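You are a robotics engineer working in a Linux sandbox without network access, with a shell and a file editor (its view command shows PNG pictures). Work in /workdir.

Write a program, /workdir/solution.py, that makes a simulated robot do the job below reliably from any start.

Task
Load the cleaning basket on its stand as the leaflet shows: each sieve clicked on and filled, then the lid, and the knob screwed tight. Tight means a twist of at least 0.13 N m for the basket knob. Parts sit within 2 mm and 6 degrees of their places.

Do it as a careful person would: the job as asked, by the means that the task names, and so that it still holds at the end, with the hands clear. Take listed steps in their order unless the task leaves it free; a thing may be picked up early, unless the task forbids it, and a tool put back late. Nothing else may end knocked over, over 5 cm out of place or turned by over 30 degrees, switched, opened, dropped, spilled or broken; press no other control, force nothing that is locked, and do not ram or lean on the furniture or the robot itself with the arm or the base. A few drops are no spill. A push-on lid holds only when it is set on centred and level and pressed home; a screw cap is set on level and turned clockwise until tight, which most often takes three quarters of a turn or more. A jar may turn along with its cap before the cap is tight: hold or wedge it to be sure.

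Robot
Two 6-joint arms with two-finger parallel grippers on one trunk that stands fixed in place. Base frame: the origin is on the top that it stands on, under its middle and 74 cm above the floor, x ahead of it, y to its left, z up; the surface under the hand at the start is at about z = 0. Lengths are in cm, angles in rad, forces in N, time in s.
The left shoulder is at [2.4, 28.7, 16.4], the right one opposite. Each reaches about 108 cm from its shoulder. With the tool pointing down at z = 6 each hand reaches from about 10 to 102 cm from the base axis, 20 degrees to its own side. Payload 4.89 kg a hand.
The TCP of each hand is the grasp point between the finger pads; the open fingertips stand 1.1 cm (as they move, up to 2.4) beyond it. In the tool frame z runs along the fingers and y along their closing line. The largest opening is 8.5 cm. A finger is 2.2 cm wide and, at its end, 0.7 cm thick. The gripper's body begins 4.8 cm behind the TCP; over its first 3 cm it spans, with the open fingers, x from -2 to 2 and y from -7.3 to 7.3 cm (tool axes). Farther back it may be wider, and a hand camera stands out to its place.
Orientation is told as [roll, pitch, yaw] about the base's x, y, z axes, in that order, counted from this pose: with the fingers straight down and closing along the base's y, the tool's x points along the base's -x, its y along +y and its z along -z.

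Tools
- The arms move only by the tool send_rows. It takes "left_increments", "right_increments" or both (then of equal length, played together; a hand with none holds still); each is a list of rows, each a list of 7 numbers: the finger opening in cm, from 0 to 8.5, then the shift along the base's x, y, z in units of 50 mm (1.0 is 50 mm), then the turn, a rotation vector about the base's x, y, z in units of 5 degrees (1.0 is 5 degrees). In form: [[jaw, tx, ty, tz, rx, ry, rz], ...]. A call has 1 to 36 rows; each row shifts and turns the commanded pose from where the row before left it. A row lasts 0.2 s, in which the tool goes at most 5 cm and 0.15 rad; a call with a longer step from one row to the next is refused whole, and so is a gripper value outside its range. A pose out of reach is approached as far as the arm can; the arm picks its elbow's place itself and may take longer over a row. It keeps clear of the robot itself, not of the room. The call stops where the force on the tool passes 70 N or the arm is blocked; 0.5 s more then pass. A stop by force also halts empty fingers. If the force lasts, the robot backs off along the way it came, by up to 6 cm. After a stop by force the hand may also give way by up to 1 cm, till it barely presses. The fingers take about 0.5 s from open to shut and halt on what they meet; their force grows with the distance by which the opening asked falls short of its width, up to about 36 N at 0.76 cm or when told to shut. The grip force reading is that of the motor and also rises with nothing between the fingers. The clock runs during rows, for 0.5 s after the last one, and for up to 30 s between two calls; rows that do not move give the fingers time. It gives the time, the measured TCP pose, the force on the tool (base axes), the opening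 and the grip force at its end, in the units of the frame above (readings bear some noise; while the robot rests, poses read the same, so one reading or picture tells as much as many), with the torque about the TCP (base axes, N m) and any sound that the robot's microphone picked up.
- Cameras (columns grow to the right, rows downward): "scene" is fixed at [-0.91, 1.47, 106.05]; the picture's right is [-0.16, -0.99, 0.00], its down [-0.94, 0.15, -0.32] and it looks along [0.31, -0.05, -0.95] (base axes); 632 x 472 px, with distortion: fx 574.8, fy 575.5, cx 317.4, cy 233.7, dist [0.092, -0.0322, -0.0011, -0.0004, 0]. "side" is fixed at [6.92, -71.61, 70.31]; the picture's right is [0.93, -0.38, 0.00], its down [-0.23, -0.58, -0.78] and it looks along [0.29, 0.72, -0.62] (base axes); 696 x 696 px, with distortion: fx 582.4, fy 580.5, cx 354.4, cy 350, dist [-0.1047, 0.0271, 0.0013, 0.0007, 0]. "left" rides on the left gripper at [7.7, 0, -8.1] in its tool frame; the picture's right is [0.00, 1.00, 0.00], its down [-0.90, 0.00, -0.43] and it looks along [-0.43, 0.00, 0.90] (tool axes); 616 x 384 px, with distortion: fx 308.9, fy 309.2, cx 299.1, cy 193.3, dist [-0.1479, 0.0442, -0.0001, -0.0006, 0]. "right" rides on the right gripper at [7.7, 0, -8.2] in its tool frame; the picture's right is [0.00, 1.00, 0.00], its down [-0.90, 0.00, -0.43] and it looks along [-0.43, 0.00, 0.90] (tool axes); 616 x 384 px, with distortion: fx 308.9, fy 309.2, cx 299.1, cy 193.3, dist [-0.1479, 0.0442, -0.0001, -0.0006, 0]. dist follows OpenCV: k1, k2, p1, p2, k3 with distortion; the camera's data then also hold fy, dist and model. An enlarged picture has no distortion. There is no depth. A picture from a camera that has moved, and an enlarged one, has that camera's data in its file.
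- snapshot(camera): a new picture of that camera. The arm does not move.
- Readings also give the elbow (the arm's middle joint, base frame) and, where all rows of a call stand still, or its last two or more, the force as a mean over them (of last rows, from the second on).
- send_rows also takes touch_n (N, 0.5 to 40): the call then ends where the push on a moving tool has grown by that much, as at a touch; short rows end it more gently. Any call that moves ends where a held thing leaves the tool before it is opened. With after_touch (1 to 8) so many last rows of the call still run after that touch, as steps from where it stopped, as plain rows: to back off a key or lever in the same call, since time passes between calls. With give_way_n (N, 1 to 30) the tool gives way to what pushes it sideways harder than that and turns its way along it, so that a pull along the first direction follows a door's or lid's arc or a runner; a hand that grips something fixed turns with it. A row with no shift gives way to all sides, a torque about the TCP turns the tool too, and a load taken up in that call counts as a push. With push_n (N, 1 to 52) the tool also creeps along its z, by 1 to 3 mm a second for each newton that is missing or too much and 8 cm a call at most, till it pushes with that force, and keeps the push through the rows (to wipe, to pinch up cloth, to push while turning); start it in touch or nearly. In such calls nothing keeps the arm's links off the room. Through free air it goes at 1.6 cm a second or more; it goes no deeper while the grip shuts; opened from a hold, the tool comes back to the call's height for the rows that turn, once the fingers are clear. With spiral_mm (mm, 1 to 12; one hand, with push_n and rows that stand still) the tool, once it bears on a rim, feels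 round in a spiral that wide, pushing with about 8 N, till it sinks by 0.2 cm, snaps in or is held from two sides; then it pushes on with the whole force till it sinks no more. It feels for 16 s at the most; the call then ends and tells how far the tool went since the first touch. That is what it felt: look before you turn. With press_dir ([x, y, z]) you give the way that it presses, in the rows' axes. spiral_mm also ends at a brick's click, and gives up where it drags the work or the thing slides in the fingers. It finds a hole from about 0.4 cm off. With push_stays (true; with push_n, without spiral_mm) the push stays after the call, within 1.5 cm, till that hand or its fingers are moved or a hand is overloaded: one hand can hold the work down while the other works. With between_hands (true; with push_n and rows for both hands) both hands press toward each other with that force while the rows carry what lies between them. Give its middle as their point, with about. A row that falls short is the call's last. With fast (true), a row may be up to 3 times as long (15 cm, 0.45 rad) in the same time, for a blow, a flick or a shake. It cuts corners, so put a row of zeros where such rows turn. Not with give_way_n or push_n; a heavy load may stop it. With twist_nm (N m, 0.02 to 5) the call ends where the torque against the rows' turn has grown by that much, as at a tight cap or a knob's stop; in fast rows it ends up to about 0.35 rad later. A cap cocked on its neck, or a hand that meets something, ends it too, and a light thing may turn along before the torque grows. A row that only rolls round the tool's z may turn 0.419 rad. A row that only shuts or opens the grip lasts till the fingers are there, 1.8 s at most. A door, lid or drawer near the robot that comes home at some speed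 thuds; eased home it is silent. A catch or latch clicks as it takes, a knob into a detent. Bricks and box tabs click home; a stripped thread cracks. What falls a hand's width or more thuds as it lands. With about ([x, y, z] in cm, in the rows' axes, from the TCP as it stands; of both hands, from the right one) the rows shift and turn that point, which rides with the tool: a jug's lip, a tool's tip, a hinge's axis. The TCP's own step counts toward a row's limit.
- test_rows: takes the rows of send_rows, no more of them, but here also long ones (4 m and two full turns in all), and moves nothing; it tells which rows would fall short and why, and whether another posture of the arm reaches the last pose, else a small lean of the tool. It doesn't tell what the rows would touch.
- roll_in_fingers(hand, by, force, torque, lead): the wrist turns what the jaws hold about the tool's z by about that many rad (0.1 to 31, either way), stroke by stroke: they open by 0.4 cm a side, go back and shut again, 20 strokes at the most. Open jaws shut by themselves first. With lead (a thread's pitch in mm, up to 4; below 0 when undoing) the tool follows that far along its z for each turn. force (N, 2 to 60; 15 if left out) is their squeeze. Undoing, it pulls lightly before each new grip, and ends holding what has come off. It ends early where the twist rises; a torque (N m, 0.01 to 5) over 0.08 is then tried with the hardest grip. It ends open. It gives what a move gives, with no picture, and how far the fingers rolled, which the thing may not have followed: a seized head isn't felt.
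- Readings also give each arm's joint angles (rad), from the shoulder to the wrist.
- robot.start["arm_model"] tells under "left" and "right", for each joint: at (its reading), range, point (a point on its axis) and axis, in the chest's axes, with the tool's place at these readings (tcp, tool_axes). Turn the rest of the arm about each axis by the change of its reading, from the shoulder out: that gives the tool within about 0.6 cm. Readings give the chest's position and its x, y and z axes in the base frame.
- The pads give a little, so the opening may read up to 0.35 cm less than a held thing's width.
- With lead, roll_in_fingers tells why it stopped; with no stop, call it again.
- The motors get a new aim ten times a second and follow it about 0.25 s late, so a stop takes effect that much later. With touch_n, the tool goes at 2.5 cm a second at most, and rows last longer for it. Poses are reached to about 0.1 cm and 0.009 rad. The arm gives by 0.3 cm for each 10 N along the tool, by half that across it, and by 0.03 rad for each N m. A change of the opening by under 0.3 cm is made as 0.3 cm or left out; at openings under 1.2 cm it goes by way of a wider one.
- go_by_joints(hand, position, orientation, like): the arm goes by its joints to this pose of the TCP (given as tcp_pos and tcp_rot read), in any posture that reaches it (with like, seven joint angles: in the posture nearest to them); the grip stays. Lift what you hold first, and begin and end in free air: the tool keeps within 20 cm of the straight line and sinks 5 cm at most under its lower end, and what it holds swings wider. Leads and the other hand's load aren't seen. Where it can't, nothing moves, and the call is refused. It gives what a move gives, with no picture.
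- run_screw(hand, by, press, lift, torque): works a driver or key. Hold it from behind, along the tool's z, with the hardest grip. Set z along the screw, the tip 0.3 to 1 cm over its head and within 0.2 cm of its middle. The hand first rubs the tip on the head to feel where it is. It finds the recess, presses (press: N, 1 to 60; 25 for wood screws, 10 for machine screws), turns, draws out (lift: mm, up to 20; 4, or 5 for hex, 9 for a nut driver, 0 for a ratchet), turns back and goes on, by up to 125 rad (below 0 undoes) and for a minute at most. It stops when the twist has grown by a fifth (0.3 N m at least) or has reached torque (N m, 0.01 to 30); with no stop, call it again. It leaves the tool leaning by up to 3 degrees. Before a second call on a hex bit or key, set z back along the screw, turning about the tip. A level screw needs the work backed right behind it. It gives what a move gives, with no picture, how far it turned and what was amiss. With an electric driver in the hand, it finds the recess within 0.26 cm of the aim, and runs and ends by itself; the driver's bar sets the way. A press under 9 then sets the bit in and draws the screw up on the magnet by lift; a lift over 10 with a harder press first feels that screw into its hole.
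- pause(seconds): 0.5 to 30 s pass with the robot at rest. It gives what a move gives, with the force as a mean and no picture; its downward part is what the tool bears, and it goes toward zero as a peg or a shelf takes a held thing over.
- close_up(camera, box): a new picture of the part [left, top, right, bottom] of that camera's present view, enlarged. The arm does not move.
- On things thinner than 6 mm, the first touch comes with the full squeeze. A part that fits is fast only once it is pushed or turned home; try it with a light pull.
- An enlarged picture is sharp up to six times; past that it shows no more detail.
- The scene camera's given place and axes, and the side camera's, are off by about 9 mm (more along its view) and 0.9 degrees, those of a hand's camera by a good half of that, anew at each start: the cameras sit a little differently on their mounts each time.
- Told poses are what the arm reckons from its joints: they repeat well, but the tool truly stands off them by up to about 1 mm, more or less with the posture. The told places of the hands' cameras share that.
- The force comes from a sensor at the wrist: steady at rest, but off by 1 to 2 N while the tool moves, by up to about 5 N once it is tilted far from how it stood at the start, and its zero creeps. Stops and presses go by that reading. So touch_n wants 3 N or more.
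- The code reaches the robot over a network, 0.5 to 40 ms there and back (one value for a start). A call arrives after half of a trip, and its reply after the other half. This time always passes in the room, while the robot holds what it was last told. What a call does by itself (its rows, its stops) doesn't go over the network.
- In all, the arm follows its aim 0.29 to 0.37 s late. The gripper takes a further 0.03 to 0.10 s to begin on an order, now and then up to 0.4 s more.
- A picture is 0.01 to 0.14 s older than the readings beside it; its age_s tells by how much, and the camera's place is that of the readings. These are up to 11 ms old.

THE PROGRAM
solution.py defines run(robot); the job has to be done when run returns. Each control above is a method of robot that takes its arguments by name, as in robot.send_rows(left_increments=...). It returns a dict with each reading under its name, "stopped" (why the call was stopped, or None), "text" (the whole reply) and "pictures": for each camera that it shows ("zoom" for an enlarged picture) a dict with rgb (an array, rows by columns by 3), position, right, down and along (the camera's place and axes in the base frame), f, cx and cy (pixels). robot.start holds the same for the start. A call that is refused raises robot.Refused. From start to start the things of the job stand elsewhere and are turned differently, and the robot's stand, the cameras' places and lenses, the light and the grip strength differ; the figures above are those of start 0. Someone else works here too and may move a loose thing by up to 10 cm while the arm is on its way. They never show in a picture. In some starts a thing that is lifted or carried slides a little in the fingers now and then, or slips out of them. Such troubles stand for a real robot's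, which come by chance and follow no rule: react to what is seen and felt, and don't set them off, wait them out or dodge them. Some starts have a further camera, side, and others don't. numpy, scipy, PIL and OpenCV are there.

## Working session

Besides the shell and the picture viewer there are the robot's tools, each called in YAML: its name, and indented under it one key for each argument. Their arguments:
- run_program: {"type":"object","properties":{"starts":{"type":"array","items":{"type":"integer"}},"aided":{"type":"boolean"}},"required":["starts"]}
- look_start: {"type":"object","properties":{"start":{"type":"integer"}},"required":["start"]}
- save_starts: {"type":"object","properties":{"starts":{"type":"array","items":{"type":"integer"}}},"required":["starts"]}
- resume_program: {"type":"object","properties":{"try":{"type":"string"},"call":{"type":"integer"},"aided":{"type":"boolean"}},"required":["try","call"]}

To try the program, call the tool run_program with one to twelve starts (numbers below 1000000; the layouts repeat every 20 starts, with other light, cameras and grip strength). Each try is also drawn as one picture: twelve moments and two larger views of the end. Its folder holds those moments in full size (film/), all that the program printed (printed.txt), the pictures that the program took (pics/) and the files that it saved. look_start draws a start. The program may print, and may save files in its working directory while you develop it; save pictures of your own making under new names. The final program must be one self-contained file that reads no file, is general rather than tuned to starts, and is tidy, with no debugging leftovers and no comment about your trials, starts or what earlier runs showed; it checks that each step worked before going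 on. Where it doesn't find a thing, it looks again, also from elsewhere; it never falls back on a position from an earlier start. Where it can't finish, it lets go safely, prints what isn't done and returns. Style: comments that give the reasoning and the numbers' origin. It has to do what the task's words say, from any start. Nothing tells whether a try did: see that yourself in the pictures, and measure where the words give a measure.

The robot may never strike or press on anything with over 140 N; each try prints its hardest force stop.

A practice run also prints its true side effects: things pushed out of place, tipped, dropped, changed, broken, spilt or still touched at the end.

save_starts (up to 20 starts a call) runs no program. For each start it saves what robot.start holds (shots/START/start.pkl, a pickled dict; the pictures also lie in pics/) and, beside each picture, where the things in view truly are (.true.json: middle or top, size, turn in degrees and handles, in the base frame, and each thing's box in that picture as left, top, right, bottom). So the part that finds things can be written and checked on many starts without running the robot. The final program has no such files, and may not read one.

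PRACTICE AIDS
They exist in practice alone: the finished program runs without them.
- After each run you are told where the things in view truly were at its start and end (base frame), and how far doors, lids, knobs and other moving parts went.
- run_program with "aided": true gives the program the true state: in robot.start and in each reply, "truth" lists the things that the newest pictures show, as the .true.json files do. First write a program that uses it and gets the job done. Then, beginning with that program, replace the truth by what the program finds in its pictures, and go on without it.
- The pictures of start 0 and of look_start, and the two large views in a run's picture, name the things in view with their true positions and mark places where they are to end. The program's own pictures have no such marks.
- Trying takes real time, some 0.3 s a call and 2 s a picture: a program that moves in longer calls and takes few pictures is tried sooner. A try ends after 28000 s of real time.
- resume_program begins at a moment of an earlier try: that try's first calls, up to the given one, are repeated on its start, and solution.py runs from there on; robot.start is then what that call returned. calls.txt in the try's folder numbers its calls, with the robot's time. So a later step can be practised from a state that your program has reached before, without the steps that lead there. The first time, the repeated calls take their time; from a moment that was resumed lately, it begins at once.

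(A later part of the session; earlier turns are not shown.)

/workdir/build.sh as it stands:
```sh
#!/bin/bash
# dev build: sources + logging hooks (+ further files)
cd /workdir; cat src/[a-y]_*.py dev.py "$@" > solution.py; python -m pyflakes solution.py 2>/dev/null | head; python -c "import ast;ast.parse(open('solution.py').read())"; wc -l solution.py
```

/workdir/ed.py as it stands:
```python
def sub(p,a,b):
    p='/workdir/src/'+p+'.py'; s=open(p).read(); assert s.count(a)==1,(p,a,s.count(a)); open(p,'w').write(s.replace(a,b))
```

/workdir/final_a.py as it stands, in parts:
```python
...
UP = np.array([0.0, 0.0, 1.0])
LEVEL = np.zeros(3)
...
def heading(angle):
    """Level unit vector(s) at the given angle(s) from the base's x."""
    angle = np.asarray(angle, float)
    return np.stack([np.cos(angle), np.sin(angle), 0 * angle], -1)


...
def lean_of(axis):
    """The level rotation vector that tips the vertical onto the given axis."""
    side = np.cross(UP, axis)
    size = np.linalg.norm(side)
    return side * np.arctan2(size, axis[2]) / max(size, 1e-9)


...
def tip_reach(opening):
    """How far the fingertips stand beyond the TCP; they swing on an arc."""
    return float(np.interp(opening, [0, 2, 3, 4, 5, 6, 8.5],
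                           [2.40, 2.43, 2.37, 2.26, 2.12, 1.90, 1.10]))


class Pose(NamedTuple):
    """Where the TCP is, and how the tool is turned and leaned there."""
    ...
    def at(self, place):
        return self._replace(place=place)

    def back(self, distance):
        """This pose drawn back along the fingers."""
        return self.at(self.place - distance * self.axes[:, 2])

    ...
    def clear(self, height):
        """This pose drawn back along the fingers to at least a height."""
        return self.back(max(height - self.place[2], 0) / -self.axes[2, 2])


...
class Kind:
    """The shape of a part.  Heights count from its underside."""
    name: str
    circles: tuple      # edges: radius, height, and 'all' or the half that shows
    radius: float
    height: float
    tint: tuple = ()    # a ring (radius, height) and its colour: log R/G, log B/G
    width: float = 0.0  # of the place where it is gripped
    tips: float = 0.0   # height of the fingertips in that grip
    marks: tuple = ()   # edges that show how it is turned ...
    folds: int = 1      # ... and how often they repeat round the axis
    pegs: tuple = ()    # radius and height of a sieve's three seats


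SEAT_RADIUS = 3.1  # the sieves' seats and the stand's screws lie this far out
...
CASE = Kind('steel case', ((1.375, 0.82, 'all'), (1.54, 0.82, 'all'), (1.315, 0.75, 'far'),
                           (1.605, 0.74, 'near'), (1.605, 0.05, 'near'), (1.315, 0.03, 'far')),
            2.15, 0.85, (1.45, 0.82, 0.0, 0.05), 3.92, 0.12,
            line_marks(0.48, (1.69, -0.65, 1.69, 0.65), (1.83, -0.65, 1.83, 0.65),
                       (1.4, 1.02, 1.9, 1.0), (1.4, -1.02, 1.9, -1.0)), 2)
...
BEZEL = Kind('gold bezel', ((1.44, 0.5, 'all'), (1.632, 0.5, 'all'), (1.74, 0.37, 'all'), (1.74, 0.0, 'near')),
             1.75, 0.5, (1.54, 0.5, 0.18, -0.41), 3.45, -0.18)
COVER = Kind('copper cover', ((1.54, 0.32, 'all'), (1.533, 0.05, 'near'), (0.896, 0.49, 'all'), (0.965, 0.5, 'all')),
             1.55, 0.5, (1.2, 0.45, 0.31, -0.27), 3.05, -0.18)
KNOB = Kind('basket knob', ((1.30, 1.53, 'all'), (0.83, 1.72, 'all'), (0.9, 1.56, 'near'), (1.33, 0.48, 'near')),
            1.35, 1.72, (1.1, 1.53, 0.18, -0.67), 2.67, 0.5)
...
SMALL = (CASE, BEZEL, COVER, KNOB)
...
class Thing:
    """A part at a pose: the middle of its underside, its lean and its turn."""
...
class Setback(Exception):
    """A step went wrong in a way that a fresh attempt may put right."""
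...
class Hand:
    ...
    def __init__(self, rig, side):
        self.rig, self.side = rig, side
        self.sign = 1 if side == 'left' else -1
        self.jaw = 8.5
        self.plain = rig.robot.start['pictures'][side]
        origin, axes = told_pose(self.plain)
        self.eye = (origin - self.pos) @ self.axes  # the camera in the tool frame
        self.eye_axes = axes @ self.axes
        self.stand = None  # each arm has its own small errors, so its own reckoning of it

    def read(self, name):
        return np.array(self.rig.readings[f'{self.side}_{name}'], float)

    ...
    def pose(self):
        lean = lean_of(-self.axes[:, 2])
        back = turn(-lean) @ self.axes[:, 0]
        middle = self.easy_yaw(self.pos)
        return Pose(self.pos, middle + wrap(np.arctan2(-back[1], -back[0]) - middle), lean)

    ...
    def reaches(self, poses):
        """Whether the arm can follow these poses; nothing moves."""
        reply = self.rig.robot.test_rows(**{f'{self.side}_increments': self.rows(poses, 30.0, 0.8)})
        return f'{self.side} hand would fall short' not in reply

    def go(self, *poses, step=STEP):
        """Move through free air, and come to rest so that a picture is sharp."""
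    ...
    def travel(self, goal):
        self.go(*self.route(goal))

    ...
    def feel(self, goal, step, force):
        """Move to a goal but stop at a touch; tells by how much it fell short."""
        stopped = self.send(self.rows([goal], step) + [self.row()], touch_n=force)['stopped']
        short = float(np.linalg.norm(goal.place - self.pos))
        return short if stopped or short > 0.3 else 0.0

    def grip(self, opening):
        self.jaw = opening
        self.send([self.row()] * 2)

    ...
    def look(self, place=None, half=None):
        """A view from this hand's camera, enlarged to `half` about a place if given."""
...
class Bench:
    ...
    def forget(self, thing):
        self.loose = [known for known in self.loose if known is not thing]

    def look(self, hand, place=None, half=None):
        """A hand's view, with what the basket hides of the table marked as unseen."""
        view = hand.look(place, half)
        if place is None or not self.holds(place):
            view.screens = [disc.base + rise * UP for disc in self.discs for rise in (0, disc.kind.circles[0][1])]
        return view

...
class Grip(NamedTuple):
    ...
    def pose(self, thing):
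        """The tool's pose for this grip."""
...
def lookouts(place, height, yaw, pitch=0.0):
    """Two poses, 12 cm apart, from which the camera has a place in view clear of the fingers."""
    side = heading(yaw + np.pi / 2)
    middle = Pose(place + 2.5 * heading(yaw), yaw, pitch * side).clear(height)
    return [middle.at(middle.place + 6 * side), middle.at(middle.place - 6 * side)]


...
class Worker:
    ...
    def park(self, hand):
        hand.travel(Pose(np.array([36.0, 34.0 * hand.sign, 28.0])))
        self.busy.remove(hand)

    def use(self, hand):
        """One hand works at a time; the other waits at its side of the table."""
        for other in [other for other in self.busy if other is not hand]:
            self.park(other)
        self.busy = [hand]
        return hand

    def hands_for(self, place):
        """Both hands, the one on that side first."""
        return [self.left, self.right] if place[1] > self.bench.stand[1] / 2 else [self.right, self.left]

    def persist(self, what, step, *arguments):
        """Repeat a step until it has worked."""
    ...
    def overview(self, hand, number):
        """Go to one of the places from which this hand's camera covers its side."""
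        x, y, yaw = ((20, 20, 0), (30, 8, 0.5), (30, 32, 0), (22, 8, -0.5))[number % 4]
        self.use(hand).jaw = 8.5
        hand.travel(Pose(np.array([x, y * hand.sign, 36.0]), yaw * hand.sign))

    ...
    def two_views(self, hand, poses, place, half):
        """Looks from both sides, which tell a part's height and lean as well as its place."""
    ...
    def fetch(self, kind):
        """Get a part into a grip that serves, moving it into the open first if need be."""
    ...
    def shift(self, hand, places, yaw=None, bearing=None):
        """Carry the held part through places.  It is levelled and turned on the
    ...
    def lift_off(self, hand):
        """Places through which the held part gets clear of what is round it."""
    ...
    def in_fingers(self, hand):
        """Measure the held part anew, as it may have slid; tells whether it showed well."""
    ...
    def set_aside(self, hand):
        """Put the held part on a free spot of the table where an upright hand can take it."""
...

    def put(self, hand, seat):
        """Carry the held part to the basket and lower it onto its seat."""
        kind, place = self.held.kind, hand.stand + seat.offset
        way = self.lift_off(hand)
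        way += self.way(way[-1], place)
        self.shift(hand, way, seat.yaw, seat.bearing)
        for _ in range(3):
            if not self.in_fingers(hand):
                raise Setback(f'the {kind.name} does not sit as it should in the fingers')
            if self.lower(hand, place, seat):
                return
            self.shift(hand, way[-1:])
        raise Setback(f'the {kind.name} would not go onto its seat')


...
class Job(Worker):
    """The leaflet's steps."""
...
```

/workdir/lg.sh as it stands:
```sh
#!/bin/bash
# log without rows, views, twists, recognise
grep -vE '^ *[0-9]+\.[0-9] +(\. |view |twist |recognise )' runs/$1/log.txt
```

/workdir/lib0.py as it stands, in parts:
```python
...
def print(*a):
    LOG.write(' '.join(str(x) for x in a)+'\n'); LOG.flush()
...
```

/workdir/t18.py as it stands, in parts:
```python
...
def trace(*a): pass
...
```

```bash
cd /workdir && rm -rf src_a && cp -r src src_a && python - <<'E'
from ed import sub
sub('c_parts', """    pegs: tuple = ()    # radius and height of a sieve's three seats
""", """    pegs: tuple = ()    # radius and height of a sieve's three seats
    righted: 'Kind' = None  # for a part that lies upside down, what it is the right way up
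""")
sub('f_hand', """        self.jaw = 8.5
        self.plain""", """        self.jaw = 8.5
        self.rest = Pose(np.array([36.0, 34.0 * self.sign, 28.0]))
        # To pass a part on, the hands lie level and face each other, their closing lines crossed.
        # Straight across the robot both wrists would be singular, so they meet on a slant.
        self.meeting = Pose(np.array([28.0, -8.0, 23.0]), -np.pi / 3 + np.pi / 2 * (side == 'left'),
                            lean_of(-self.sign * heading(-np.pi / 3)))
        self.plain""")
sub('i_work', """        hand.travel(Pose(np.array([36.0, 34.0 * hand.sign, 28.0])))
""", """        hand.travel(hand.rest)
""")
sub('i_work', """    def put(self, hand, seat):""", '''    def turn_over(self, hand):
        """Pass the held part to the other hand, which takes it from its other face; returns that hand."""
        self.shift(hand, self.lift_off(hand))
        self.in_fingers(hand)
        kind, other = self.held.kind, self.left if hand is self.right else self.right
        middle = (self.held.base + kind.height / 2 * UP - hand.pos) @ hand.axes  # in the tool frame
        # The two arms agree to 0.2 cm, so the tips go that far past the part.
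        depth, meeting = tip_reach(kind.width) - kind.height / 2 - 0.2, hand.meeting
        try:
            hand.go(hand.pose.clear(meeting.place[2]), Pose(meeting.place, meeting.yaw),
                    meeting.at(meeting.place - meeting.axes @ middle), step=3.0)
            other.jaw = kind.width + 2
            other.go(other.meeting.back(depth + 3))
            if other.feel(other.meeting.back(depth), 0.4, 5):
                raise Setback('the hands touched each other')
            other.grip(0)
            trace('passed', other.width, other.read('contact_force'), hand.read('contact_force'), hand.width)
            if abs(other.width - kind.width) > 0.9:  # across its lugs a case is 0.7 cm narrower
                raise Setback(f'the {other.side} hand missed the {kind.name}')
            hand, other, kind, middle = other, hand, kind.righted or UNDER[kind], depth * UP
        finally:
            self.busy = [hand]
            other.grip(kind.width + 2)
            other.go(other.pose.back(self.HOVER), other.rest)
            hand.go(hand.pose._replace(lean=LEVEL), step=3.0)
            self.held = Thing(kind, hand.pos + hand.axes @ middle - kind.height / 2 * UP)
        return hand

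    def put(self, hand, seat):''')
E
cat > dev_flip.py <<'E'

# ---- development only: turn parts upside down and look at them
UNDER={k:replace(k,name='upturned '+k.name,righted=k) for k in SMALL}
def _work(self):
    for hand in (self.left, self.right):
        self.persist('finding the stand', self.find_stand, hand)
        self.persist('looking round', self.survey, hand)
    for h in (self.left,self.right):
        self.use(h); self.park(h)
        m=h.meeting
        trace('reach',h.side,h.reaches([Pose(m.place,m.yaw),m,m.back(8),h.rest]),h.reaches([m.back(5),m,Pose(m.place,m.yaw)]))
        self.busy=[h]
    for kind in (COVER,BEZEL,CASE,KNOB):
        hand=self.turn_over(self.fetch(kind))
        trace('joints',hand.read('joint angles'))
        trace.note=('flipped',kind.name)
        thing=self.set_aside(hand); self.bench.forget(thing); self.bench.posts.append(thing)
        trace.note=('flipped',kind.name,thing.base.tolist())
        hand=self.use(self.hands_for(thing.base)[0])
        for yaw in (0,0.9):
            self.two_views(hand,lookouts(thing.base,hand.CRUISE,yaw),thing.base,kind.radius+5.5)
        hand.jaw=kind.width+0.95
        for yaw in (-0.8,0,0.8):
            hand.travel(Pose(thing.base+8.2*UP,yaw)); hand.look(thing.base+UP/2,kind.radius+1.8)
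        hand.go(Pose(thing.base+3.5*UP,0.8)); hand.look(thing.base+UP/2,kind.radius+0.8)
        self.overview(hand,0); hand.look(thing.base+UP,kind.radius+1.3)
        trace.note=''
Job.work=_work
E
./build.sh dev_flip.py
```

```text
1576 solution.py
```

run_program:
  starts: [0]
  aided: true

```text
start 0: the program crashed; ended at 142 s after 88 calls; force stops 0; side effects: none; picture: runs/028_start0/film.png
truly, at the start (base frame, cm): empty steel case middle [22.8, -15.6, 2.0], turned -130.0 degrees; empty steel case middle [20.7, -21.5, 2.0], turned -105.0 degrees; empty steel case middle [18.6, -27.3, 2.0], turned -80.0 degrees; gold bezel middle [28.1, -17.5, 1.8], turned -130.0 degrees; gold bezel middle [26.0, -23.4, 1.8], turned -105.0 degrees; gold bezel middle [23.9, -29.2, 1.8], turned -80.0 degrees; copper case cover middle [33.3, -19.4, 1.8], turned -130.0 degrees; copper case cover middle [31.3, -25.2, 1.8], turned -105.0 degrees; copper case cover middle [29.2, -31.1, 1.8], turned -80.0 degrees; gauze lid middle [43.0, -1.5, 0.6], turned -111.0 degrees; red rimmed sieve middle [25.9, 15.9, 1.6], turned 77.0 degrees; yellow rimmed sieve middle [32.9, 33.2, 1.6], turned 126.0 degrees; blue rimmed sieve middle [41.7, 15.3, 2.2], turned -97.0 degrees; basket knob middle [49.4, -22.4, 0.9], turned 55.0 degrees; winding key middle [38.9, -41.2, 2.3], turned -90.0 degrees; ratchet wheel middle [38.9, -47.8, 1.2], turned -90.0 degrees
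truly, at the end (base frame, cm): empty steel case middle [22.8, -15.6, 2.0], turned -130.0 degrees; empty steel case middle [20.7, -21.5, 2.0], turned -105.0 degrees; empty steel case middle [18.6, -27.3, 2.0], turned -80.0 degrees; gold bezel middle [28.1, -17.5, 1.8], turned -130.0 degrees; gold bezel middle [26.0, -23.4, 1.8], turned -105.0 degrees; gold bezel middle [23.9, -29.2, 1.8], turned -80.0 degrees; copper case cover middle [26.5, -6.5, 0.2], turned 168.0 degrees; copper case cover middle [31.3, -25.2, 1.8], turned -105.0 degrees; copper case cover middle [29.2, -31.1, 1.8], turned -80.0 degrees; gauze lid middle [43.0, -1.5, 0.6], turned -111.0 degrees; red rimmed sieve middle [25.9, 15.9, 1.6], turned 77.0 degrees; yellow rimmed sieve middle [32.9, 33.2, 1.6], turned 126.0 degrees; blue rimmed sieve middle [41.7, 15.3, 2.2], turned -97.0 degrees; basket knob middle [49.4, -22.4, 0.9], turned 55.0 degrees; case parts board middle [26.0, -23.4, 0.9], turned -110.0 degrees; basket leaflet middle [62.6, 0.0, 13.3], turned -90.0 degrees
Traceback (most recent call last):
  File "solution.py", line 1308, in turn_over
    other.go(other.meeting.back(depth + 3))
    ~~~~~~~~^^^^^^^^^^^^^^^^^^^^^^^^^^^^^^^
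  File "solution.py", line 657, in go
    raise Setback(f"the {self.side} hand did not arrive ({stopped or 'out of reach'})")
<run_path>.Setback: the left hand did not arrive (out of reach)

During handling of the above exception, another exception occurred:

Traceback (most recent call last):
  File "solution.py", line 1510, in run
    job.work()
    ~~~~~~~~^^
  File "solution.py", line 1562, in _work
    hand=self.turn_over(self.fetch(kind))
  File "solution.py", line 1320, in turn_over
    hand.go(hand.pose._replace(lean=LEVEL), step=3.0)
    ~~~~~~~^^^^^^^^^^^^^^^^^^^^^^^^^^^^^^^^^^^^^^^^^^
  File "solution.py", line 657, in go
    raise Setback(f"the {self.side} hand did not arrive ({stopped or 'out of reach'})")
<run_path>.Setback: the right hand did not arrive (stopped in row 3 (right hand): the held thing left the tool; the commanded pose is now the measured one)
```

```bash
cd /workdir && tail -32 runs/028_start0/log.txt | cut -c1-330; ls runs/028_start0/film
```

```text
  76.4       recognise [ 25.3  -19.59   0.9 ] [('steel ', 0.12, 0.21), ('gold b', 0.14, 0.29), ('copper', 0.08, 0.32), ('basket', 0.08, 0.55)] [ 25.526 -19.833   0.965]
  76.4    view 43 survey
  76.4       recognise [ 11.35 -38.49   0.9 ] [('steel ', 0.12, 0.17), ('gold b', 0.1, 0.5), ('copper', 0.14, 0.53), ('basket', 0.17, 0.72)] [ 11.046 -39.109   0.918]
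  76.4    view 44 survey
  76.4       recognise [ 16.   -28.29   0.9 ] [('steel ', 0.12, 0.1), ('gold b', 0.12, 0.45), ('copper', 0.14, 0.47), ('basket', 0.11, 0.62)] [ 15.913 -28.457   0.926]
  76.4    view 45 survey
  76.4       recognise [ 30.1  -38.79   0.9 ] [('steel ', 0.14, 0.21), ('gold b', 0.18, 0.28), ('copper', 0.11, 0.29), ('basket', 0.12, 0.54)] [ 29.173 -38.881   1.601]
  76.4 survey right [('yellow sieve', [33.0, 33.2, 0.1]), ('blue sieve', [41.7, 15.3, 0.1]), ('gauze lid', [43.1, -1.5, 0.1]), ('copper cover', [29.2, -31.0, 1.7]), ('basket knob', [49.5, -22.3, -0.1]), ('copper cover', [33.5, -19.3, 1.5]), ('copper cover', [31.4, -25.2, 1.5]), ('steel case', [20.8, -21.5, 1.4]), ('gold bezel', 
 111.7    . r 11  [35.99, -34.03, 27.99] [0.0, 0.007, 0.0] F [0.1, 0.4, 0.0] Tz 0.000 w 8.520 0.100 
 112.8    . l 2  [36.02, 33.96, 28.01] [-0.004, 0.004, 0.003] F [-0.5, -0.6, 0.1] Tz 0.010 w 8.520 0.100 
 112.8 reach left False False
 113.8    . l 2  [36.04, 34.07, 28.01] [-0.004, 0.004, 0.003] F [-0.2, -0.5, 0.0] Tz 0.010 w 8.520 0.100 
 114.9    . r 2  [35.96, -34.03, 27.98] [-0.001, -0.002, 0.0] F [0.1, 0.5, -0.3] Tz 0.010 w 8.520 0.000 
 114.9 reach right True True
 114.9 plan right [0.   0.   3.05 0.25] [ 33.462 -19.348   1.481] [ 0.    -0.008  0.   ] gap 1.734 1.000
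 118.2    . r 13  [33.42, -19.29, 9.7] [-0.001, -0.002, 0.0] F [0.5, 0.1, 0.2] Tz 0.000 w 4.040 0.000 
 118.2    view 46 take
 118.2 seen copper cover [ 33.418 -19.351   1.545] [-0.003 -0.01   0.   ] 0.000 0.883
 120.0    . r 2  [33.46, -19.39, 7.74] [-0.001, -0.002, 0.0] F [0.1, 0.2, 0.1] Tz 0.010 w 4.040 0.200 
 122.5    . r 9 {'touch_n': 5} [33.39, -19.39, 4.19] [-0.001, -0.002, 0.0] F [0.4, 0.1, 0.4] Tz 0.010 w 4.040 0.200 
 124.1    . r 5 {'touch_n': 5} [33.4, -19.37, 3.68] [0.0, 0.007, 0.0] F [0.1, 0.3, 0.3] Tz 0.020 w 4.040 0.000 
 124.1    view 47 take
 124.1 last [-0.031  0.     0.073] [-0.     0.007  0.   ] 0.852 short 0.000
 125.9    . r 2  [33.4, -19.37, 3.71] [0.0, 0.007, 0.0] F [0.4, 0.1, 1.0] Tz 0.020 w 3.040 35.800 
 127.2    . r 3  [33.42, -19.36, 7.19] [0.0, 0.007, 0.0] F [0.2, 0.2, -0.5] Tz -0.010 w 3.040 35.500 
 127.2    view 48 in_fingers
 127.2 in_fingers copper cover [0.031 0.016 0.008] [ 0.001 -0.003  0.   ] 0.000 0.799 3.040
 134.6    . r 27  [28.98, -9.65, 23.1] [-0.356, 1.566, -1.405] F [-1.9, -2.9, -2.1] Tz -0.500 w 3.040 36.000 
 136.9    . l 13  [29.15, 9.64, 24.75] [-1.013, -0.16, 0.433] F [-2.0, -1.0, -1.4] Tz 0.330 w 5.040 0.100 ["left hand out of reach, approached as far as the arm can: row 8 (row 8: the arm would meet the robot's body; short by 0.7 cm and 0.035 rad)"]
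 138.0    . l 2  [29.16, 9.62, 24.73] [-1.016, -0.159, 0.431] F [-2.4, -0.4, -1.9] Tz 0.350 w 5.040 0.000 
 141.1    . l 11  [36.01, 33.92, 28.02] [0.0, 0.004, 0.001] F [-0.5, -0.5, 0.3] Tz 0.010 w 5.040 0.000 
 142.2    . r 13  [28.97, -9.66, 23.09] [-0.003, 1.22, -1.054] F [-1.1, -2.1, -1.7] Tz -0.320 w 0.000 24.300 ['heard: thud', 'stopped in row 3 (right hand): the held thing left the tool; the commanded pose is now the measured one']
00_0s.png
01_14s.png
02_27s.png
03_42s.png
04_54s.png
05_67s.png
06_79s.png
07_91s.png
08_102s.png
09_120s.png
10_135s.png
11_142s.png
```

View /workdir/runs/028_start0/film.png

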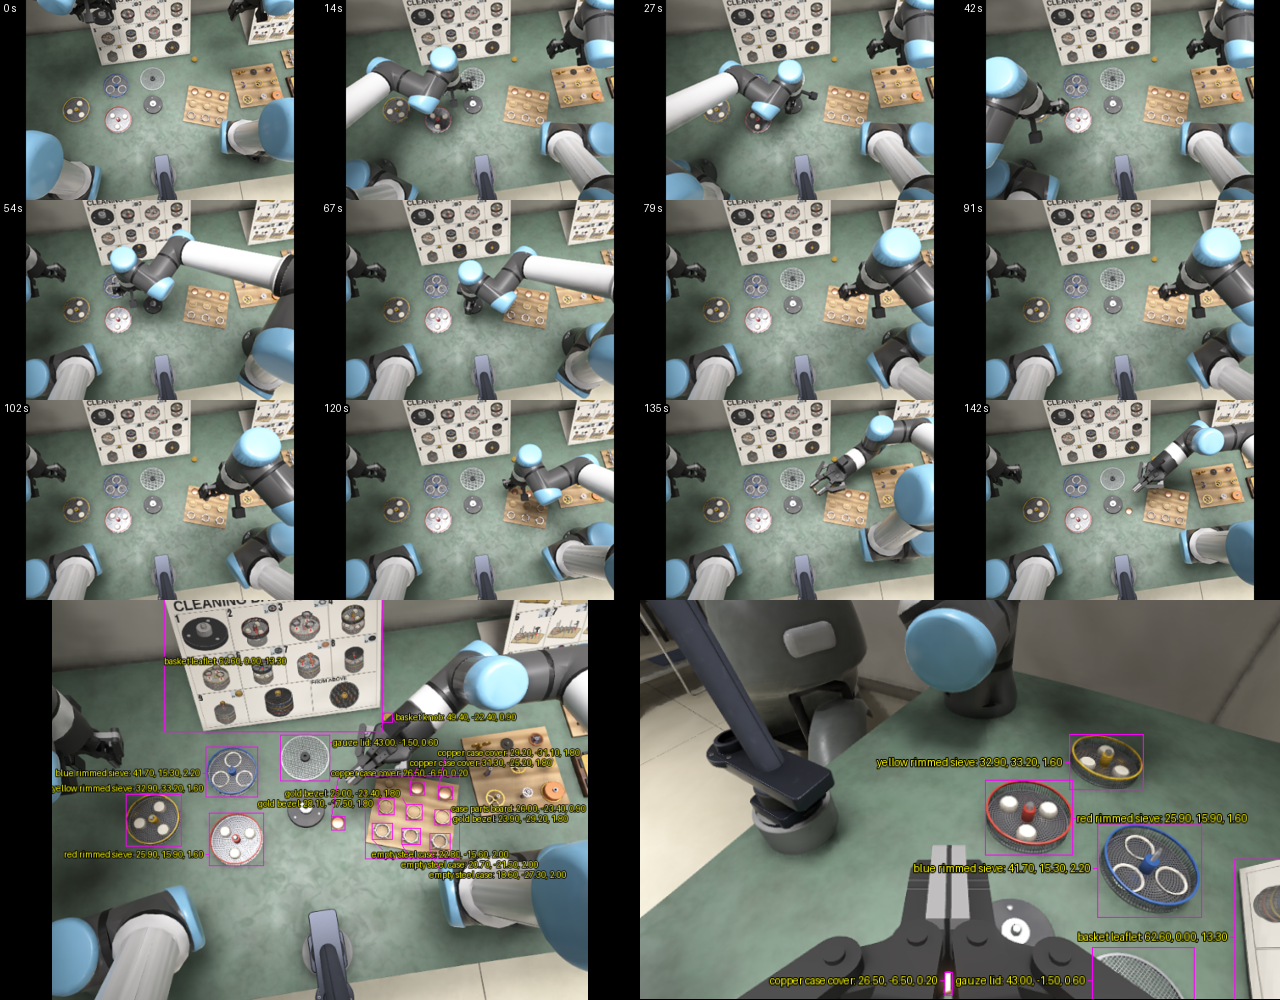

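```bash
cd /workdir && cat > dev_meet.py <<'E'

def run(robot):
    job=Job(robot); _RIG[0]=job.rig
    for h in (job.left,job.right): job.park(h)
    L,R=job.left,job.right
    import itertools
    for phi in (0.35,0.52):
      for x,y,z in ((28,-8,23),(32,-8,23),(32,-14,23),(36,-8,23),(36,-2,23),(32,-8,28),(32,-14,28),(28,-16,25)):
        a=-np.pi/2+phi; res=[]
        for h,yaws in ((L,(a,a+np.pi/2,a+np.pi*0.75,a+np.pi)),(R,(a,a+np.pi/2,a+np.pi*0.25,a-np.pi/2))):
            for yaw in yaws:
                m=Pose(np.array([x,y,z],float),yaw,lean_of(-h.sign*heading(a)))
                r1=h.reaches([Pose(m.place,m.yaw),m,m.back(7),h.rest]); r2=h.reaches([m.back(5),m,Pose(m.place,m.yaw)])
                res.append(f'{int(r1)}{int(r2)}')
            res.append('|')
        print(phi,(x,y,z),' '.join(res))
E
./build.sh dev_meet.py
```

```text
1564 solution.py
```

run_program:
  starts: [0]
  aided: true

```text
start 0: the program ran to its end; ended at 8 s after 258 calls; force stops 0; side effects: none; picture: runs/029_start0/film.png
truly, at the start (base frame, cm): empty steel case middle [22.8, -15.6, 2.0], turned -130.0 degrees; empty steel case middle [20.7, -21.5, 2.0], turned -105.0 degrees; empty steel case middle [18.6, -27.3, 2.0], turned -80.0 degrees; gold bezel middle [28.1, -17.5, 1.8], turned -130.0 degrees; gold bezel middle [26.0, -23.4, 1.8], turned -105.0 degrees; gold bezel middle [23.9, -29.2, 1.8], turned -80.0 degrees; copper case cover middle [33.3, -19.4, 1.8], turned -130.0 degrees; copper case cover middle [31.3, -25.2, 1.8], turned -105.0 degrees; copper case cover middle [29.2, -31.1, 1.8], turned -80.0 degrees; gauze lid middle [43.0, -1.5, 0.6], turned -111.0 degrees; red rimmed sieve middle [25.9, 15.9, 1.6], turned 77.0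 degrees; yellow rimmed sieve middle [32.9, 33.2, 1.6], turned 126.0 degrees; blue rimmed sieve middle [41.7, 15.3, 2.2], turned -97.0 degrees; basket knob middle [49.4, -22.4, 0.9], turned 55.0 degrees; winding key middle [38.9, -41.2, 2.3], turned -90.0 degrees; ratchet wheel middle [38.9, -47.8, 1.2], turned -90.0 degrees
truly, at the end (base frame, cm): empty steel case middle [22.8, -15.6, 2.0], turned -130.0 degrees; empty steel case middle [20.7, -21.5, 2.0], turned -105.0 degrees; empty steel case middle [18.6, -27.3, 2.0], turned -80.0 degrees; gold bezel middle [28.1, -17.5, 1.8], turned -130.0 degrees; gold bezel middle [26.0, -23.4, 1.8], turned -105.0 degrees; gold bezel middle [23.9, -29.2, 1.8], turned -80.0 degrees; copper case cover middle [33.3, -19.4, 1.8], turned -130.0 degrees; copper case cover middle [31.3, -25.2, 1.8], turned -105.0 degrees; copper case cover middle [29.2, -31.1, 1.8], turned -80.0 degrees; gauze lid middle [43.0, -1.5, 0.6], turned -111.0 degrees; red rimmed sieve middle [25.9, 15.9, 1.6], turned 77.0 degrees; yellow rimmed sieve middle [32.9, 33.2, 1.6], turned 126.0 degrees; blue rimmed sieve middle [41.7, 15.3, 2.2], turned -97.0 degrees; basket knob middle [49.4, -22.4, 0.9], turned 55.0 degrees; pallet anchor middle [32.5, -40.8, 2.7], turned -90.0 degrees; winding key middle [38.9, -41.2, 2.3], turned -90.0 degrees
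0.35 (28, -8, 23) 00 00 00 00 | 11 11 11 00 |
0.35 (32, -8, 23) 01 01 01 00 | 11 11 11 00 |
0.35 (32, -14, 23) 11 11 11 00 | 11 11 11 00 |
0.35 (36, -8, 23) 11 11 11 00 | 11 11 11 00 |
0.35 (36, -2, 23) 00 00 00 00 | 11 11 11 00 |
0.35 (32, -8, 28) 11 11 11 00 | 11 11 11 00 |
0.35 (32, -14, 28) 11 11 11 00 | 11 11 11 00 |
0.35 (28, -16, 25) 11 11 11 00 | 11 11 11 00 |
0.52 (28, -8, 23) 00 00 00 00 | 11 11 11 00 |
0.52 (32, -8, 23) 00 00 00 00 | 11 11 11 00 |
0.52 (32, -14, 23) 11 11 11 00 | 11 11 11 11 |
0.52 (36, -8, 23) 11 11 11 00 | 11 11 11 00 |
0.52 (36, -2, 23) 00 00 00 00 | 11 11 11 00 |
0.52 (32, -8, 28) 11 11 11 00 | 11 11 11 00 |
0.52 (32, -14, 28) 11 11 11 00 | 11 11 11 11 |
0.52 (28, -16, 25) 11 11 11 00 | 11 11 11 11 |
```

```bash
cd /workdir && python - <<'E'
from ed import sub
sub('f_hand',"np.array([28.0, -8.0, 23.0])","np.array([32.0, -14.0, 24.0])")
E
python - <<'E'
s=open('/workdir/dev_flip.py').read()
s=s.replace("        hand=self.turn_over(self.fetch(kind))\n","        hand=self.persist('flip',lambda: self.turn_over(self.fetch(kind)))\n")
open('/workdir/dev_flip.py','w').write(s)
E
./build.sh dev_flip.py
```

```text
1576 solution.py
```

run_program:
  starts: [0,64]
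  aided: true

```text
start 0: the program crashed; ended at 430 s after 205 calls; force stops 0; side effects: cb bezel0 is still touched; picture: runs/030_start0/film.png
truly, at the start (base frame, cm): empty steel case middle [22.8, -15.6, 2.0], turned -130.0 degrees; empty steel case middle [20.7, -21.5, 2.0], turned -105.0 degrees; empty steel case middle [18.6, -27.3, 2.0], turned -80.0 degrees; gold bezel middle [28.1, -17.5, 1.8], turned -130.0 degrees; gold bezel middle [26.0, -23.4, 1.8], turned -105.0 degrees; gold bezel middle [23.9, -29.2, 1.8], turned -80.0 degrees; copper case cover middle [33.3, -19.4, 1.8], turned -130.0 degrees; copper case cover middle [31.3, -25.2, 1.8], turned -105.0 degrees; copper case cover middle [29.2, -31.1, 1.8], turned -80.0 degrees; gauze lid middle [43.0, -1.5, 0.6], turned -111.0 degrees; red rimmed sieve middle [25.9, 15.9, 1.6], turned 77.0 degrees; yellow rimmed sieve middle [32.9, 33.2, 1.6], turned 126.0 degrees; blue rimmed sieve middle [41.7, 15.3, 2.2], turned -97.0 degrees; basket knob middle [49.4, -22.4, 0.9], turned 55.0 degrees; winding key middle [38.9, -41.2, 2.3], turned -90.0 degrees; ratchet wheel middle [38.9, -47.8, 1.2], turned -90.0 degrees
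truly, at the end (base frame, cm): empty steel case middle [22.8, -15.6, 2.0], turned -130.0 degrees; empty steel case middle [20.7, -21.5, 2.0], turned -105.0 degrees; empty steel case middle [18.6, -27.3, 2.0], turned -80.0 degrees; gold bezel middle [42.2, -25.5, 23.5], turned -124.0 degrees; gold bezel middle [26.0, -23.4, 1.8], turned -105.0 degrees; gold bezel middle [23.9, -29.2, 1.8], turned -80.0 degrees; copper case cover middle [38.2, -11.6, 0.2], turned -111.0 degrees; copper case cover middle [31.3, -25.2, 1.8], turned -105.0 degrees; copper case cover middle [29.2, -31.1, 1.8], turned -80.0 degrees; gauze lid middle [43.0, -1.5, 0.6], turned -111.0 degrees; red rimmed sieve middle [25.9, 15.9, 1.6], turned 77.0 degrees; yellow rimmed sieve middle [32.9, 33.2, 1.6], turned 126.0 degrees; blue rimmed sieve middle [41.7, 15.3, 2.2], turned -97.0 degrees; basket knob middle [49.4, -22.4, 0.9], turned 55.0 degrees; pallet anchor middle [32.5, -40.8, 2.7], turned -90.0 degrees; winding key middle [38.9, -41.2, 2.3], turned -90.0 degrees
Traceback (most recent call last):
  File "solution.py", line 1510, in run
    job.work()
    ~~~~~~~~^^
  File "solution.py", line 1565, in _work
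    thing=self.set_aside(hand); self.bench.forget(thing); self.bench.posts.append(thing)
  File "solution.py", line 1288, in set_aside
    self.shift(hand, way, yaw)
    ~~~~~~~~~~^^^^^^^^^^^^^^^^
  File "solution.py", line 1212, in shift
    hand.go(*poses, step=3.0)
    ~~~~~~~^^^^^^^^^^^^^^^^^^
  File "solution.py", line 652, in go
    raise Setback(f'the {self.side} hand is touching something')
<run_path>.Setback: the left hand is touching something

start 64: the program ran to its end; ended at 510 s after 326 calls; force stops 0; side effects: none; picture: runs/030_start64/film.png
truly, at the start (base frame, cm): empty steel case middle [30.7, -16.0, 2.0], turned -117.0 degrees; empty steel case middle [29.9, -22.2, 2.0], turned -92.0 degrees; empty steel case middle [29.2, -28.3, 2.0], turned -67.0 degrees; gold bezel middle [36.2, -16.7, 1.8], turned -117.0 degrees; gold bezel middle [35.5, -22.8, 1.8], turned -92.0 degrees; gold bezel middle [34.8, -29.0, 1.8], turned -67.0 degrees; copper case cover middle [41.8, -17.3, 1.8], turned -117.0 degrees; copper case cover middle [41.1, -23.5, 1.8], turned -92.0 degrees; copper case cover middle [40.3, -29.6, 1.8], turned -67.0 degrees; gauze lid middle [43.3, 6.5, 0.6], turned -175.0 degrees; red rimmed sieve middle [28.2, 14.3, 1.6], turned 158.0 degrees; yellow rimmed sieve middle [30.4, 35.1, 1.6], turned -96.0 degrees; blue rimmed sieve middle [43.9, 20.4, 2.2], turned 90.0 degrees; basket knob middle [7.4, -17.5, 0.9], turned 53.0 degrees; basket leaflet middle [63.4, -1.9, 13.3], turned -90.0 degrees; winding key middle [38.9, -41.2, 2.3], turned -90.0 degrees
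truly, at the end (base frame, cm): empty steel case middle [41.4, -9.9, 0.4], turned -150.0 degrees; empty steel case middle [30.0, -22.2, 2.0], turned -92.0 degrees; empty steel case middle [29.2, -28.3, 2.0], turned -67.0 degrees; gold bezel middle [23.7, -13.2, 0.7], turned -124.0 degrees; gold bezel middle [35.5, -22.8, 1.8], turned -92.0 degrees; gold bezel middle [34.8, -29.0, 1.8], turned -67.0 degrees; copper case cover middle [23.7, -13.2, 0.2], turned -123.0 degrees; copper case cover middle [41.1, -23.5, 1.8], turned -92.0 degrees; copper case cover middle [40.4, -29.6, 1.8], turned -67.0 degrees; gauze lid middle [43.3, 6.5, 0.6], turned -175.0 degrees; red rimmed sieve middle [28.2, 14.3, 1.6], turned 158.0 degrees; yellow rimmed sieve middle [30.4, 35.1, 1.6], turned -96.0 degrees; blue rimmed sieve middle [43.9, 20.4, 2.2], turned 90.0 degrees; basket knob middle [17.3, -13.2, 0.9], turned 70.0 degrees; pallet anchor middle [32.5, -40.8, 2.7], turned -90.0 degrees; winding key middle [38.9, -41.2, 2.3], turned -90.0 degrees
The basket is loaded and its knob is tight.
```

```bash
cd /workdir && grep -vE 'recognise|view [0-9]+ survey' runs/030_start0/log.txt | sed -n '/STEP flip/,$p' | cut -c1-260 | grep -vE 'view ' | tail -62; ./lg.sh 030_start64 | grep -E 'passed|in_fingers|lowered|spot|SETB|joints' | cut -c1-200
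```

```text
 275.9    . l 36 {'touch_n': 5} [19.18, -8.19, 10.14] [-0.003, 0.0, 0.529] F [-0.2, -0.6, 0.3] Tz 0.030 w 3.480 35.800 
 280.8    . l 21 {'touch_n': 5} [19.2, -8.21, 2.27] [-0.003, 0.0, 0.529] F [0.3, -0.3, 1.2] Tz 0.030 w 3.480 35.900 ["stopped in row 21 (left hand): the force on the tool changed by as much as was asked; the commanded pose now lies on the row's line, as far al
 280.8 lowered upturned gold bezel [ 0.05  -0.05   0.872] [ 0.3 -0.3  1.2]
 283.2    . l 9  [19.14, -8.11, 24.53] [-0.003, 0.0, 0.529] F [-0.2, -0.4, -0.7] Tz 0.020 w 3.480 35.800 
 283.2 spot [ 41.4 -19.6   0. ]
 285.9    . l 10  [41.49, -19.28, 24.48] [0.0, 0.002, 0.529] F [-0.7, 0.5, 0.0] Tz 0.020 w 3.480 36.400 
 293.8    . l 36 {'touch_n': 5} [41.48, -19.3, 10.15] [0.0, 0.002, 0.529] F [-0.5, 0.4, 0.1] Tz 0.030 w 3.450 36.200 
 298.6    . l 21 {'touch_n': 5} [41.51, -19.29, 2.23] [0.0, 0.002, 0.529] F [-0.9, -0.4, 3.5] Tz 0.050 w 3.450 36.200 
 299.5    . l 1  [41.51, -19.29, 2.23] [0.0, 0.002, 0.529] F [-0.7, -0.2, 3.0] Tz 0.040 w 3.450 35.700 
 300.4    . l 1  [41.51, -19.3, 2.23] [0.0, 0.002, 0.529] F [-0.6, -0.2, 2.8] Tz 0.050 w 3.450 35.300 
 301.2    . l 1  [41.51, -19.29, 2.23] [0.0, 0.002, 0.529] F [-0.4, -1.1, 0.7] Tz 0.030 w 3.450 35.700 
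 302.5    . l 9 {'touch_n': 6} [41.51, -19.3, 2.23] [0.0, 0.002, 0.529] F [-0.4, -1.0, 1.1] Tz 0.040 w 3.450 35.300 ["stopped in row 4 (left hand): the force on the tool changed by as much as was asked; the commanded pose now lies on the row's line, as far alo
 302.5 lowered upturned gold bezel [ 0.02  -0.02   0.842] [-0.4 -1.   1.1]
 305.0    . l 9  [41.45, -19.26, 24.45] [0.002, 0.002, 0.529] F [0.0, -0.1, -0.5] Tz 0.010 w 3.450 36.000 
 305.0 spot [ 44.6 -13.2   0. ]
 306.4    . l 4  [44.64, -12.87, 24.5] [0.0, 0.002, 0.529] F [0.0, -0.2, 0.0] Tz 0.010 w 3.450 35.900 
 314.3    . l 36 {'touch_n': 5} [44.71, -12.86, 10.11] [0.0, 0.002, 0.529] F [-0.4, -0.3, 0.2] Tz 0.030 w 3.450 35.500 
 319.4    . l 21 {'touch_n': 5} [44.72, -12.9, 2.28] [0.0, 0.002, 0.529] F [-0.3, 0.0, 1.4] Tz 0.030 w 3.450 36.200 ["stopped in row 21 (left hand): the force on the tool changed by as much as was asked; the commanded pose now lies on the row's line, as far al
 319.4 lowered upturned gold bezel [ 0.08  -0.03   0.872] [-0.3  0.   1.4]
 321.9    . l 9  [44.64, -12.9, 24.5] [0.0, 0.002, 0.529] F [0.1, -0.1, -0.8] Tz 0.010 w 3.450 36.100 
 321.9 spot [ 44.6 -16.4   0. ]
 323.2    . l 3  [44.6, -16.04, 24.49] [0.0, 0.002, 0.529] F [-0.1, 0.4, 0.2] Tz 0.020 w 3.450 36.500 
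 331.0    . l 36 {'touch_n': 5} [44.65, -16.1, 10.09] [0.0, 0.002, 0.529] F [-0.4, 0.1, 0.4] Tz 0.030 w 3.450 36.000 
 335.9    . l 21 {'touch_n': 5} [44.64, -16.13, 2.23] [0.0, 0.002, 0.529] F [-0.9, 0.4, 4.2] Tz 0.030 w 3.450 35.600 
 336.8    . l 1  [44.67, -16.06, 2.23] [0.0, 0.002, 0.529] F [-0.7, -1.4, 3.3] Tz 0.040 w 3.450 35.800 
 337.6    . l 1  [44.59, -16.04, 2.23] [0.0, 0.002, 0.529] F [0.6, -0.1, 2.8] Tz 0.020 w 3.450 36.200 
 338.5    . l 1  [44.58, -16.03, 2.23] [0.0, 0.002, 0.529] F [-0.2, 0.0, 0.6] Tz 0.030 w 3.450 35.700 
 339.9    . l 9 {'touch_n': 6} [44.6, -16.05, 2.23] [0.0, 0.002, 0.529] F [0.2, -0.5, 0.9] Tz 0.030 w 3.450 35.800 ["stopped in row 4 (left hand): the force on the tool changed by as much as was asked; the commanded pose now lies on the row's line, as far alon
 339.9 lowered upturned gold bezel [-0.    -0.01   0.832] [ 0.2 -0.5  0.9]
 342.4    . l 9  [44.56, -16.02, 24.48] [0.0, 0.002, 0.529] F [-0.2, 0.0, -0.4] Tz 0.010 w 3.450 35.600 
 342.4 spot [ 41.4 -22.8   0. ]
 343.8    . l 4  [41.31, -22.37, 24.51] [-0.01, 0.008, 0.52] F [-0.2, 4.7, -0.1] Tz -0.240 w 3.450 35.400 
 351.7    . l 36 {'touch_n': 5} [41.33, -22.44, 10.08] [0.002, -0.002, 0.527] F [-0.3, -0.1, 0.3] Tz 0.020 w 3.450 35.600 
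 356.6    . l 21 {'touch_n': 5} [41.36, -22.46, 2.27] [0.009, -0.007, 0.527] F [-0.2, 0.0, 0.7] Tz 0.030 w 3.450 35.400 ["stopped in row 21 (left hand): the force on the tool changed by as much as was asked; the commanded pose now lies on the row's line, as fa
 356.6 lowered upturned gold bezel [ 0.05  -0.09   0.852] [-0.2  0.   0.7]
 359.0    . l 9  [41.23, -22.3, 24.47] [0.002, -0.012, 0.522] F [-1.2, 2.4, -2.6] Tz -0.190 w 3.450 35.900 
 359.0 spot [ 15.8 -13.2   0. ]
 361.9    . l 11  [15.69, -12.79, 24.52] [0.012, 0.004, 0.536] F [0.7, -0.3, 0.1] Tz 0.020 w 3.450 35.800 
 369.8    . l 36 {'touch_n': 5} [15.71, -12.83, 10.1] [0.002, 0.002, 0.536] F [-0.6, 0.0, 0.4] Tz 0.040 w 3.450 35.600 
 374.8    . l 21 {'touch_n': 5} [15.69, -12.79, 2.29] [-0.011, 0.0, 0.536] F [-0.1, -0.3, 1.2] Tz 0.030 w 3.450 35.600 ["stopped in row 21 (left hand): the force on the tool changed by as much as was asked; the commanded pose now lies on the row's line, as far
 374.8 lowered upturned gold bezel [-0.     0.     0.862] [-0.1 -0.3  1.2]
 377.3    . l 9  [15.67, -12.72, 24.53] [-0.011, 0.0, 0.536] F [-0.2, -0.3, -0.6] Tz 0.010 w 3.450 35.900 
 377.3 spot [ 15.8 -10.    0. ]
 378.5    . l 3  [15.68, -9.56, 24.5] [0.003, 0.002, 0.527] F [-0.8, -0.7, -0.1] Tz 0.010 w 3.450 35.500 
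 386.4    . l 36 {'touch_n': 5} [15.69, -9.6, 10.11] [0.003, 0.002, 0.527] F [-0.2, -0.3, 0.2] Tz 0.030 w 3.450 36.000 
 391.4    . l 21 {'touch_n': 5} [15.69, -9.63, 2.27] [0.001, 0.002, 0.527] F [-0.5, -0.3, 1.1] Tz 0.030 w 3.450 35.700 ["stopped in row 21 (left hand): the force on the tool changed by as much as was asked; the commanded pose now lies on the row's line, as far
 391.4 lowered upturned gold bezel [ 0.01  -0.07   0.862] [-0.5 -0.3  1.1]
 393.8    . l 9  [15.7, -9.55, 24.49] [0.003, 0.002, 0.527] F [-0.3, -0.1, -0.2] Tz 0.010 w 3.450 36.100 
 393.8 spot [17.4 -5.2  0. ]
 395.1    . l 3  [17.28, -4.76, 24.47] [0.003, 0.002, 0.527] F [0.0, -0.3, -0.1] Tz 0.020 w 3.450 36.100 
 403.0    . l 36 {'touch_n': 5} [17.33, -4.77, 10.15] [0.003, 0.002, 0.527] F [-0.3, 0.2, 0.9] Tz 0.030 w 3.450 36.200 
 407.9    . l 21 {'touch_n': 5} [17.33, -4.78, 2.27] [0.001, 0.002, 0.527] F [0.2, -0.2, 1.1] Tz 0.040 w 3.450 36.300 ["stopped in row 21 (left hand): the force on the tool changed by as much as was asked; the commanded pose now lies on the row's line, as far 
 407.9 lowered upturned gold bezel [ 0.05  -0.02   0.892] [ 0.2 -0.2  1.1]
 410.4    . l 9  [17.22, -4.74, 24.47] [0.003, 0.002, 0.527] F [-0.7, -0.4, -0.3] Tz 0.020 w 3.450 35.400 
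 410.4 spot [14.2 -6.8  0. ]
 411.6    . l 3  [14.03, -6.39, 24.48] [0.001, 0.002, 0.527] F [-0.2, -0.4, 0.0] Tz 0.030 w 3.450 36.400 
 419.5    . l 36 {'touch_n': 5} [14.07, -6.43, 10.02] [0.003, 0.002, 0.527] F [-0.1, -0.1, 0.2] Tz 0.040 w 3.450 35.500 
 424.4    . l 21 {'touch_n': 5} [14.08, -6.37, 2.27] [0.001, 0.002, 0.527] F [0.0, -0.5, 0.9] Tz 0.030 w 3.450 35.500 ["stopped in row 21 (left hand): the force on the tool changed by as much as was asked; the commanded pose now lies on the row's line, as far 
 424.4 lowered upturned gold bezel [0.05  0.02  0.882] [ 0.  -0.5  0.9]
 426.8    . l 9  [14.04, -6.31, 24.55] [0.003, 0.002, 0.527] F [-0.2, -0.6, -0.7] Tz 0.020 w 3.450 35.300 
 426.8 spot [ 43. -26.   0.]
 430.1    . l 13  [42.1, -25.42, 24.81] [-0.075, -0.031, 0.463] F [-27.5, 19.2, 2.6] Tz -1.960 w 3.450 35.800 
 127.2 in_fingers copper cover [ 0.023 -0.045  0.011] [ 0.003 -0.009  0.   ] 0.000 0.819 3.030
 142.4 passed 3.030 [-1.3  0.7  3.3] [ 1.9 -4.7 -0.6] 3.030
 151.1 joints [0.913 0.248 0.    1.562 1.801 1.571 1.431]
 152.2 in_fingers upturned copper cover [ 0.041 -0.002 -0.06 ] [0.009 0.007 0.   ] 0.000 0.416 3.030
 152.2 spot [ 23.8 -13.2   0. ]
 173.0 lowered upturned copper cover [0.02  0.02  0.245] [ 0.  -0.1  0.7]
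 217.5 in_fingers gold bezel [-0.051 -0.017  0.065] [ 0.    -0.002  0.   ] 0.000 0.769 3.480
 233.4 passed 3.390 [1.3 0.8 3.2] [-0.8 -5.1  1.8] 3.480
 242.1 joints [0.913 0.246 0.    1.566 1.812 1.573 1.436]
 243.2 in_fingers upturned gold bezel [-0.031 -0.03   0.05 ] [-0.007 -0.007  0.   ] 0.000 0.499 3.390
 243.2 spot [ 23.8 -13.2   0. ]
 264.8 lowered upturned gold bezel [-0.02 -0.02  0.56] [-0.7 -0.5  1.6]
 308.2 in_fingers steel case [ 0.043 -0.122 -0.026] [-0.018 -0.003  0.   ] 0.009 0.729 3.930
 324.6 passed 3.120 [-2.   0.1  3.9] [ 1.9 -4.7 -0.9] 3.930
 333.3 joints [0.915 0.251 0.    1.56  1.81  1.569 1.436]
 334.4 in_fingers upturned steel case [ 0.043  0.023 -0.133] [ 0.013 -0.014  0.   ] 0.515 0.745 3.120
 334.4 spot [ 41.4 -10.    0. ]
 356.1 lowered upturned steel case [-0.04   0.01   0.208] [-0.3 -0.6  0.6]
 403.1 in_fingers basket knob [ 0.055  0.048 -0.093] [-0.008  0.014  0.   ] 0.000 0.712 2.670
 403.1 spot [  9.4 -14.8   0. ]
 412.4 lowered basket knob [-0.01  -0.02   0.036] [ 0.7 -0.4  0.4]
 431.5 in_fingers basket knob [-0.044 -0.033  0.044] [-0.004  0.006  0.   ] 0.000 0.752 2.670
 446.7 passed 2.640 [-1.5  0.   5.9] [ 1.8 -4.7 -3. ] 2.670
 455.4 joints [0.915 0.257 0.    1.557 1.813 1.569 1.435]
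 456.5 in_fingers upturned basket knob [ 0.005  0.002 -0.345] [0.006 0.009 0.   ] 0.000 0.574 2.640
 456.5 spot [ 17.4 -13.2   0. ]
 477.4 lowered upturned basket knob [-0.07   0.05  -0.084] [-0.1 -0.7 -0.6]
```

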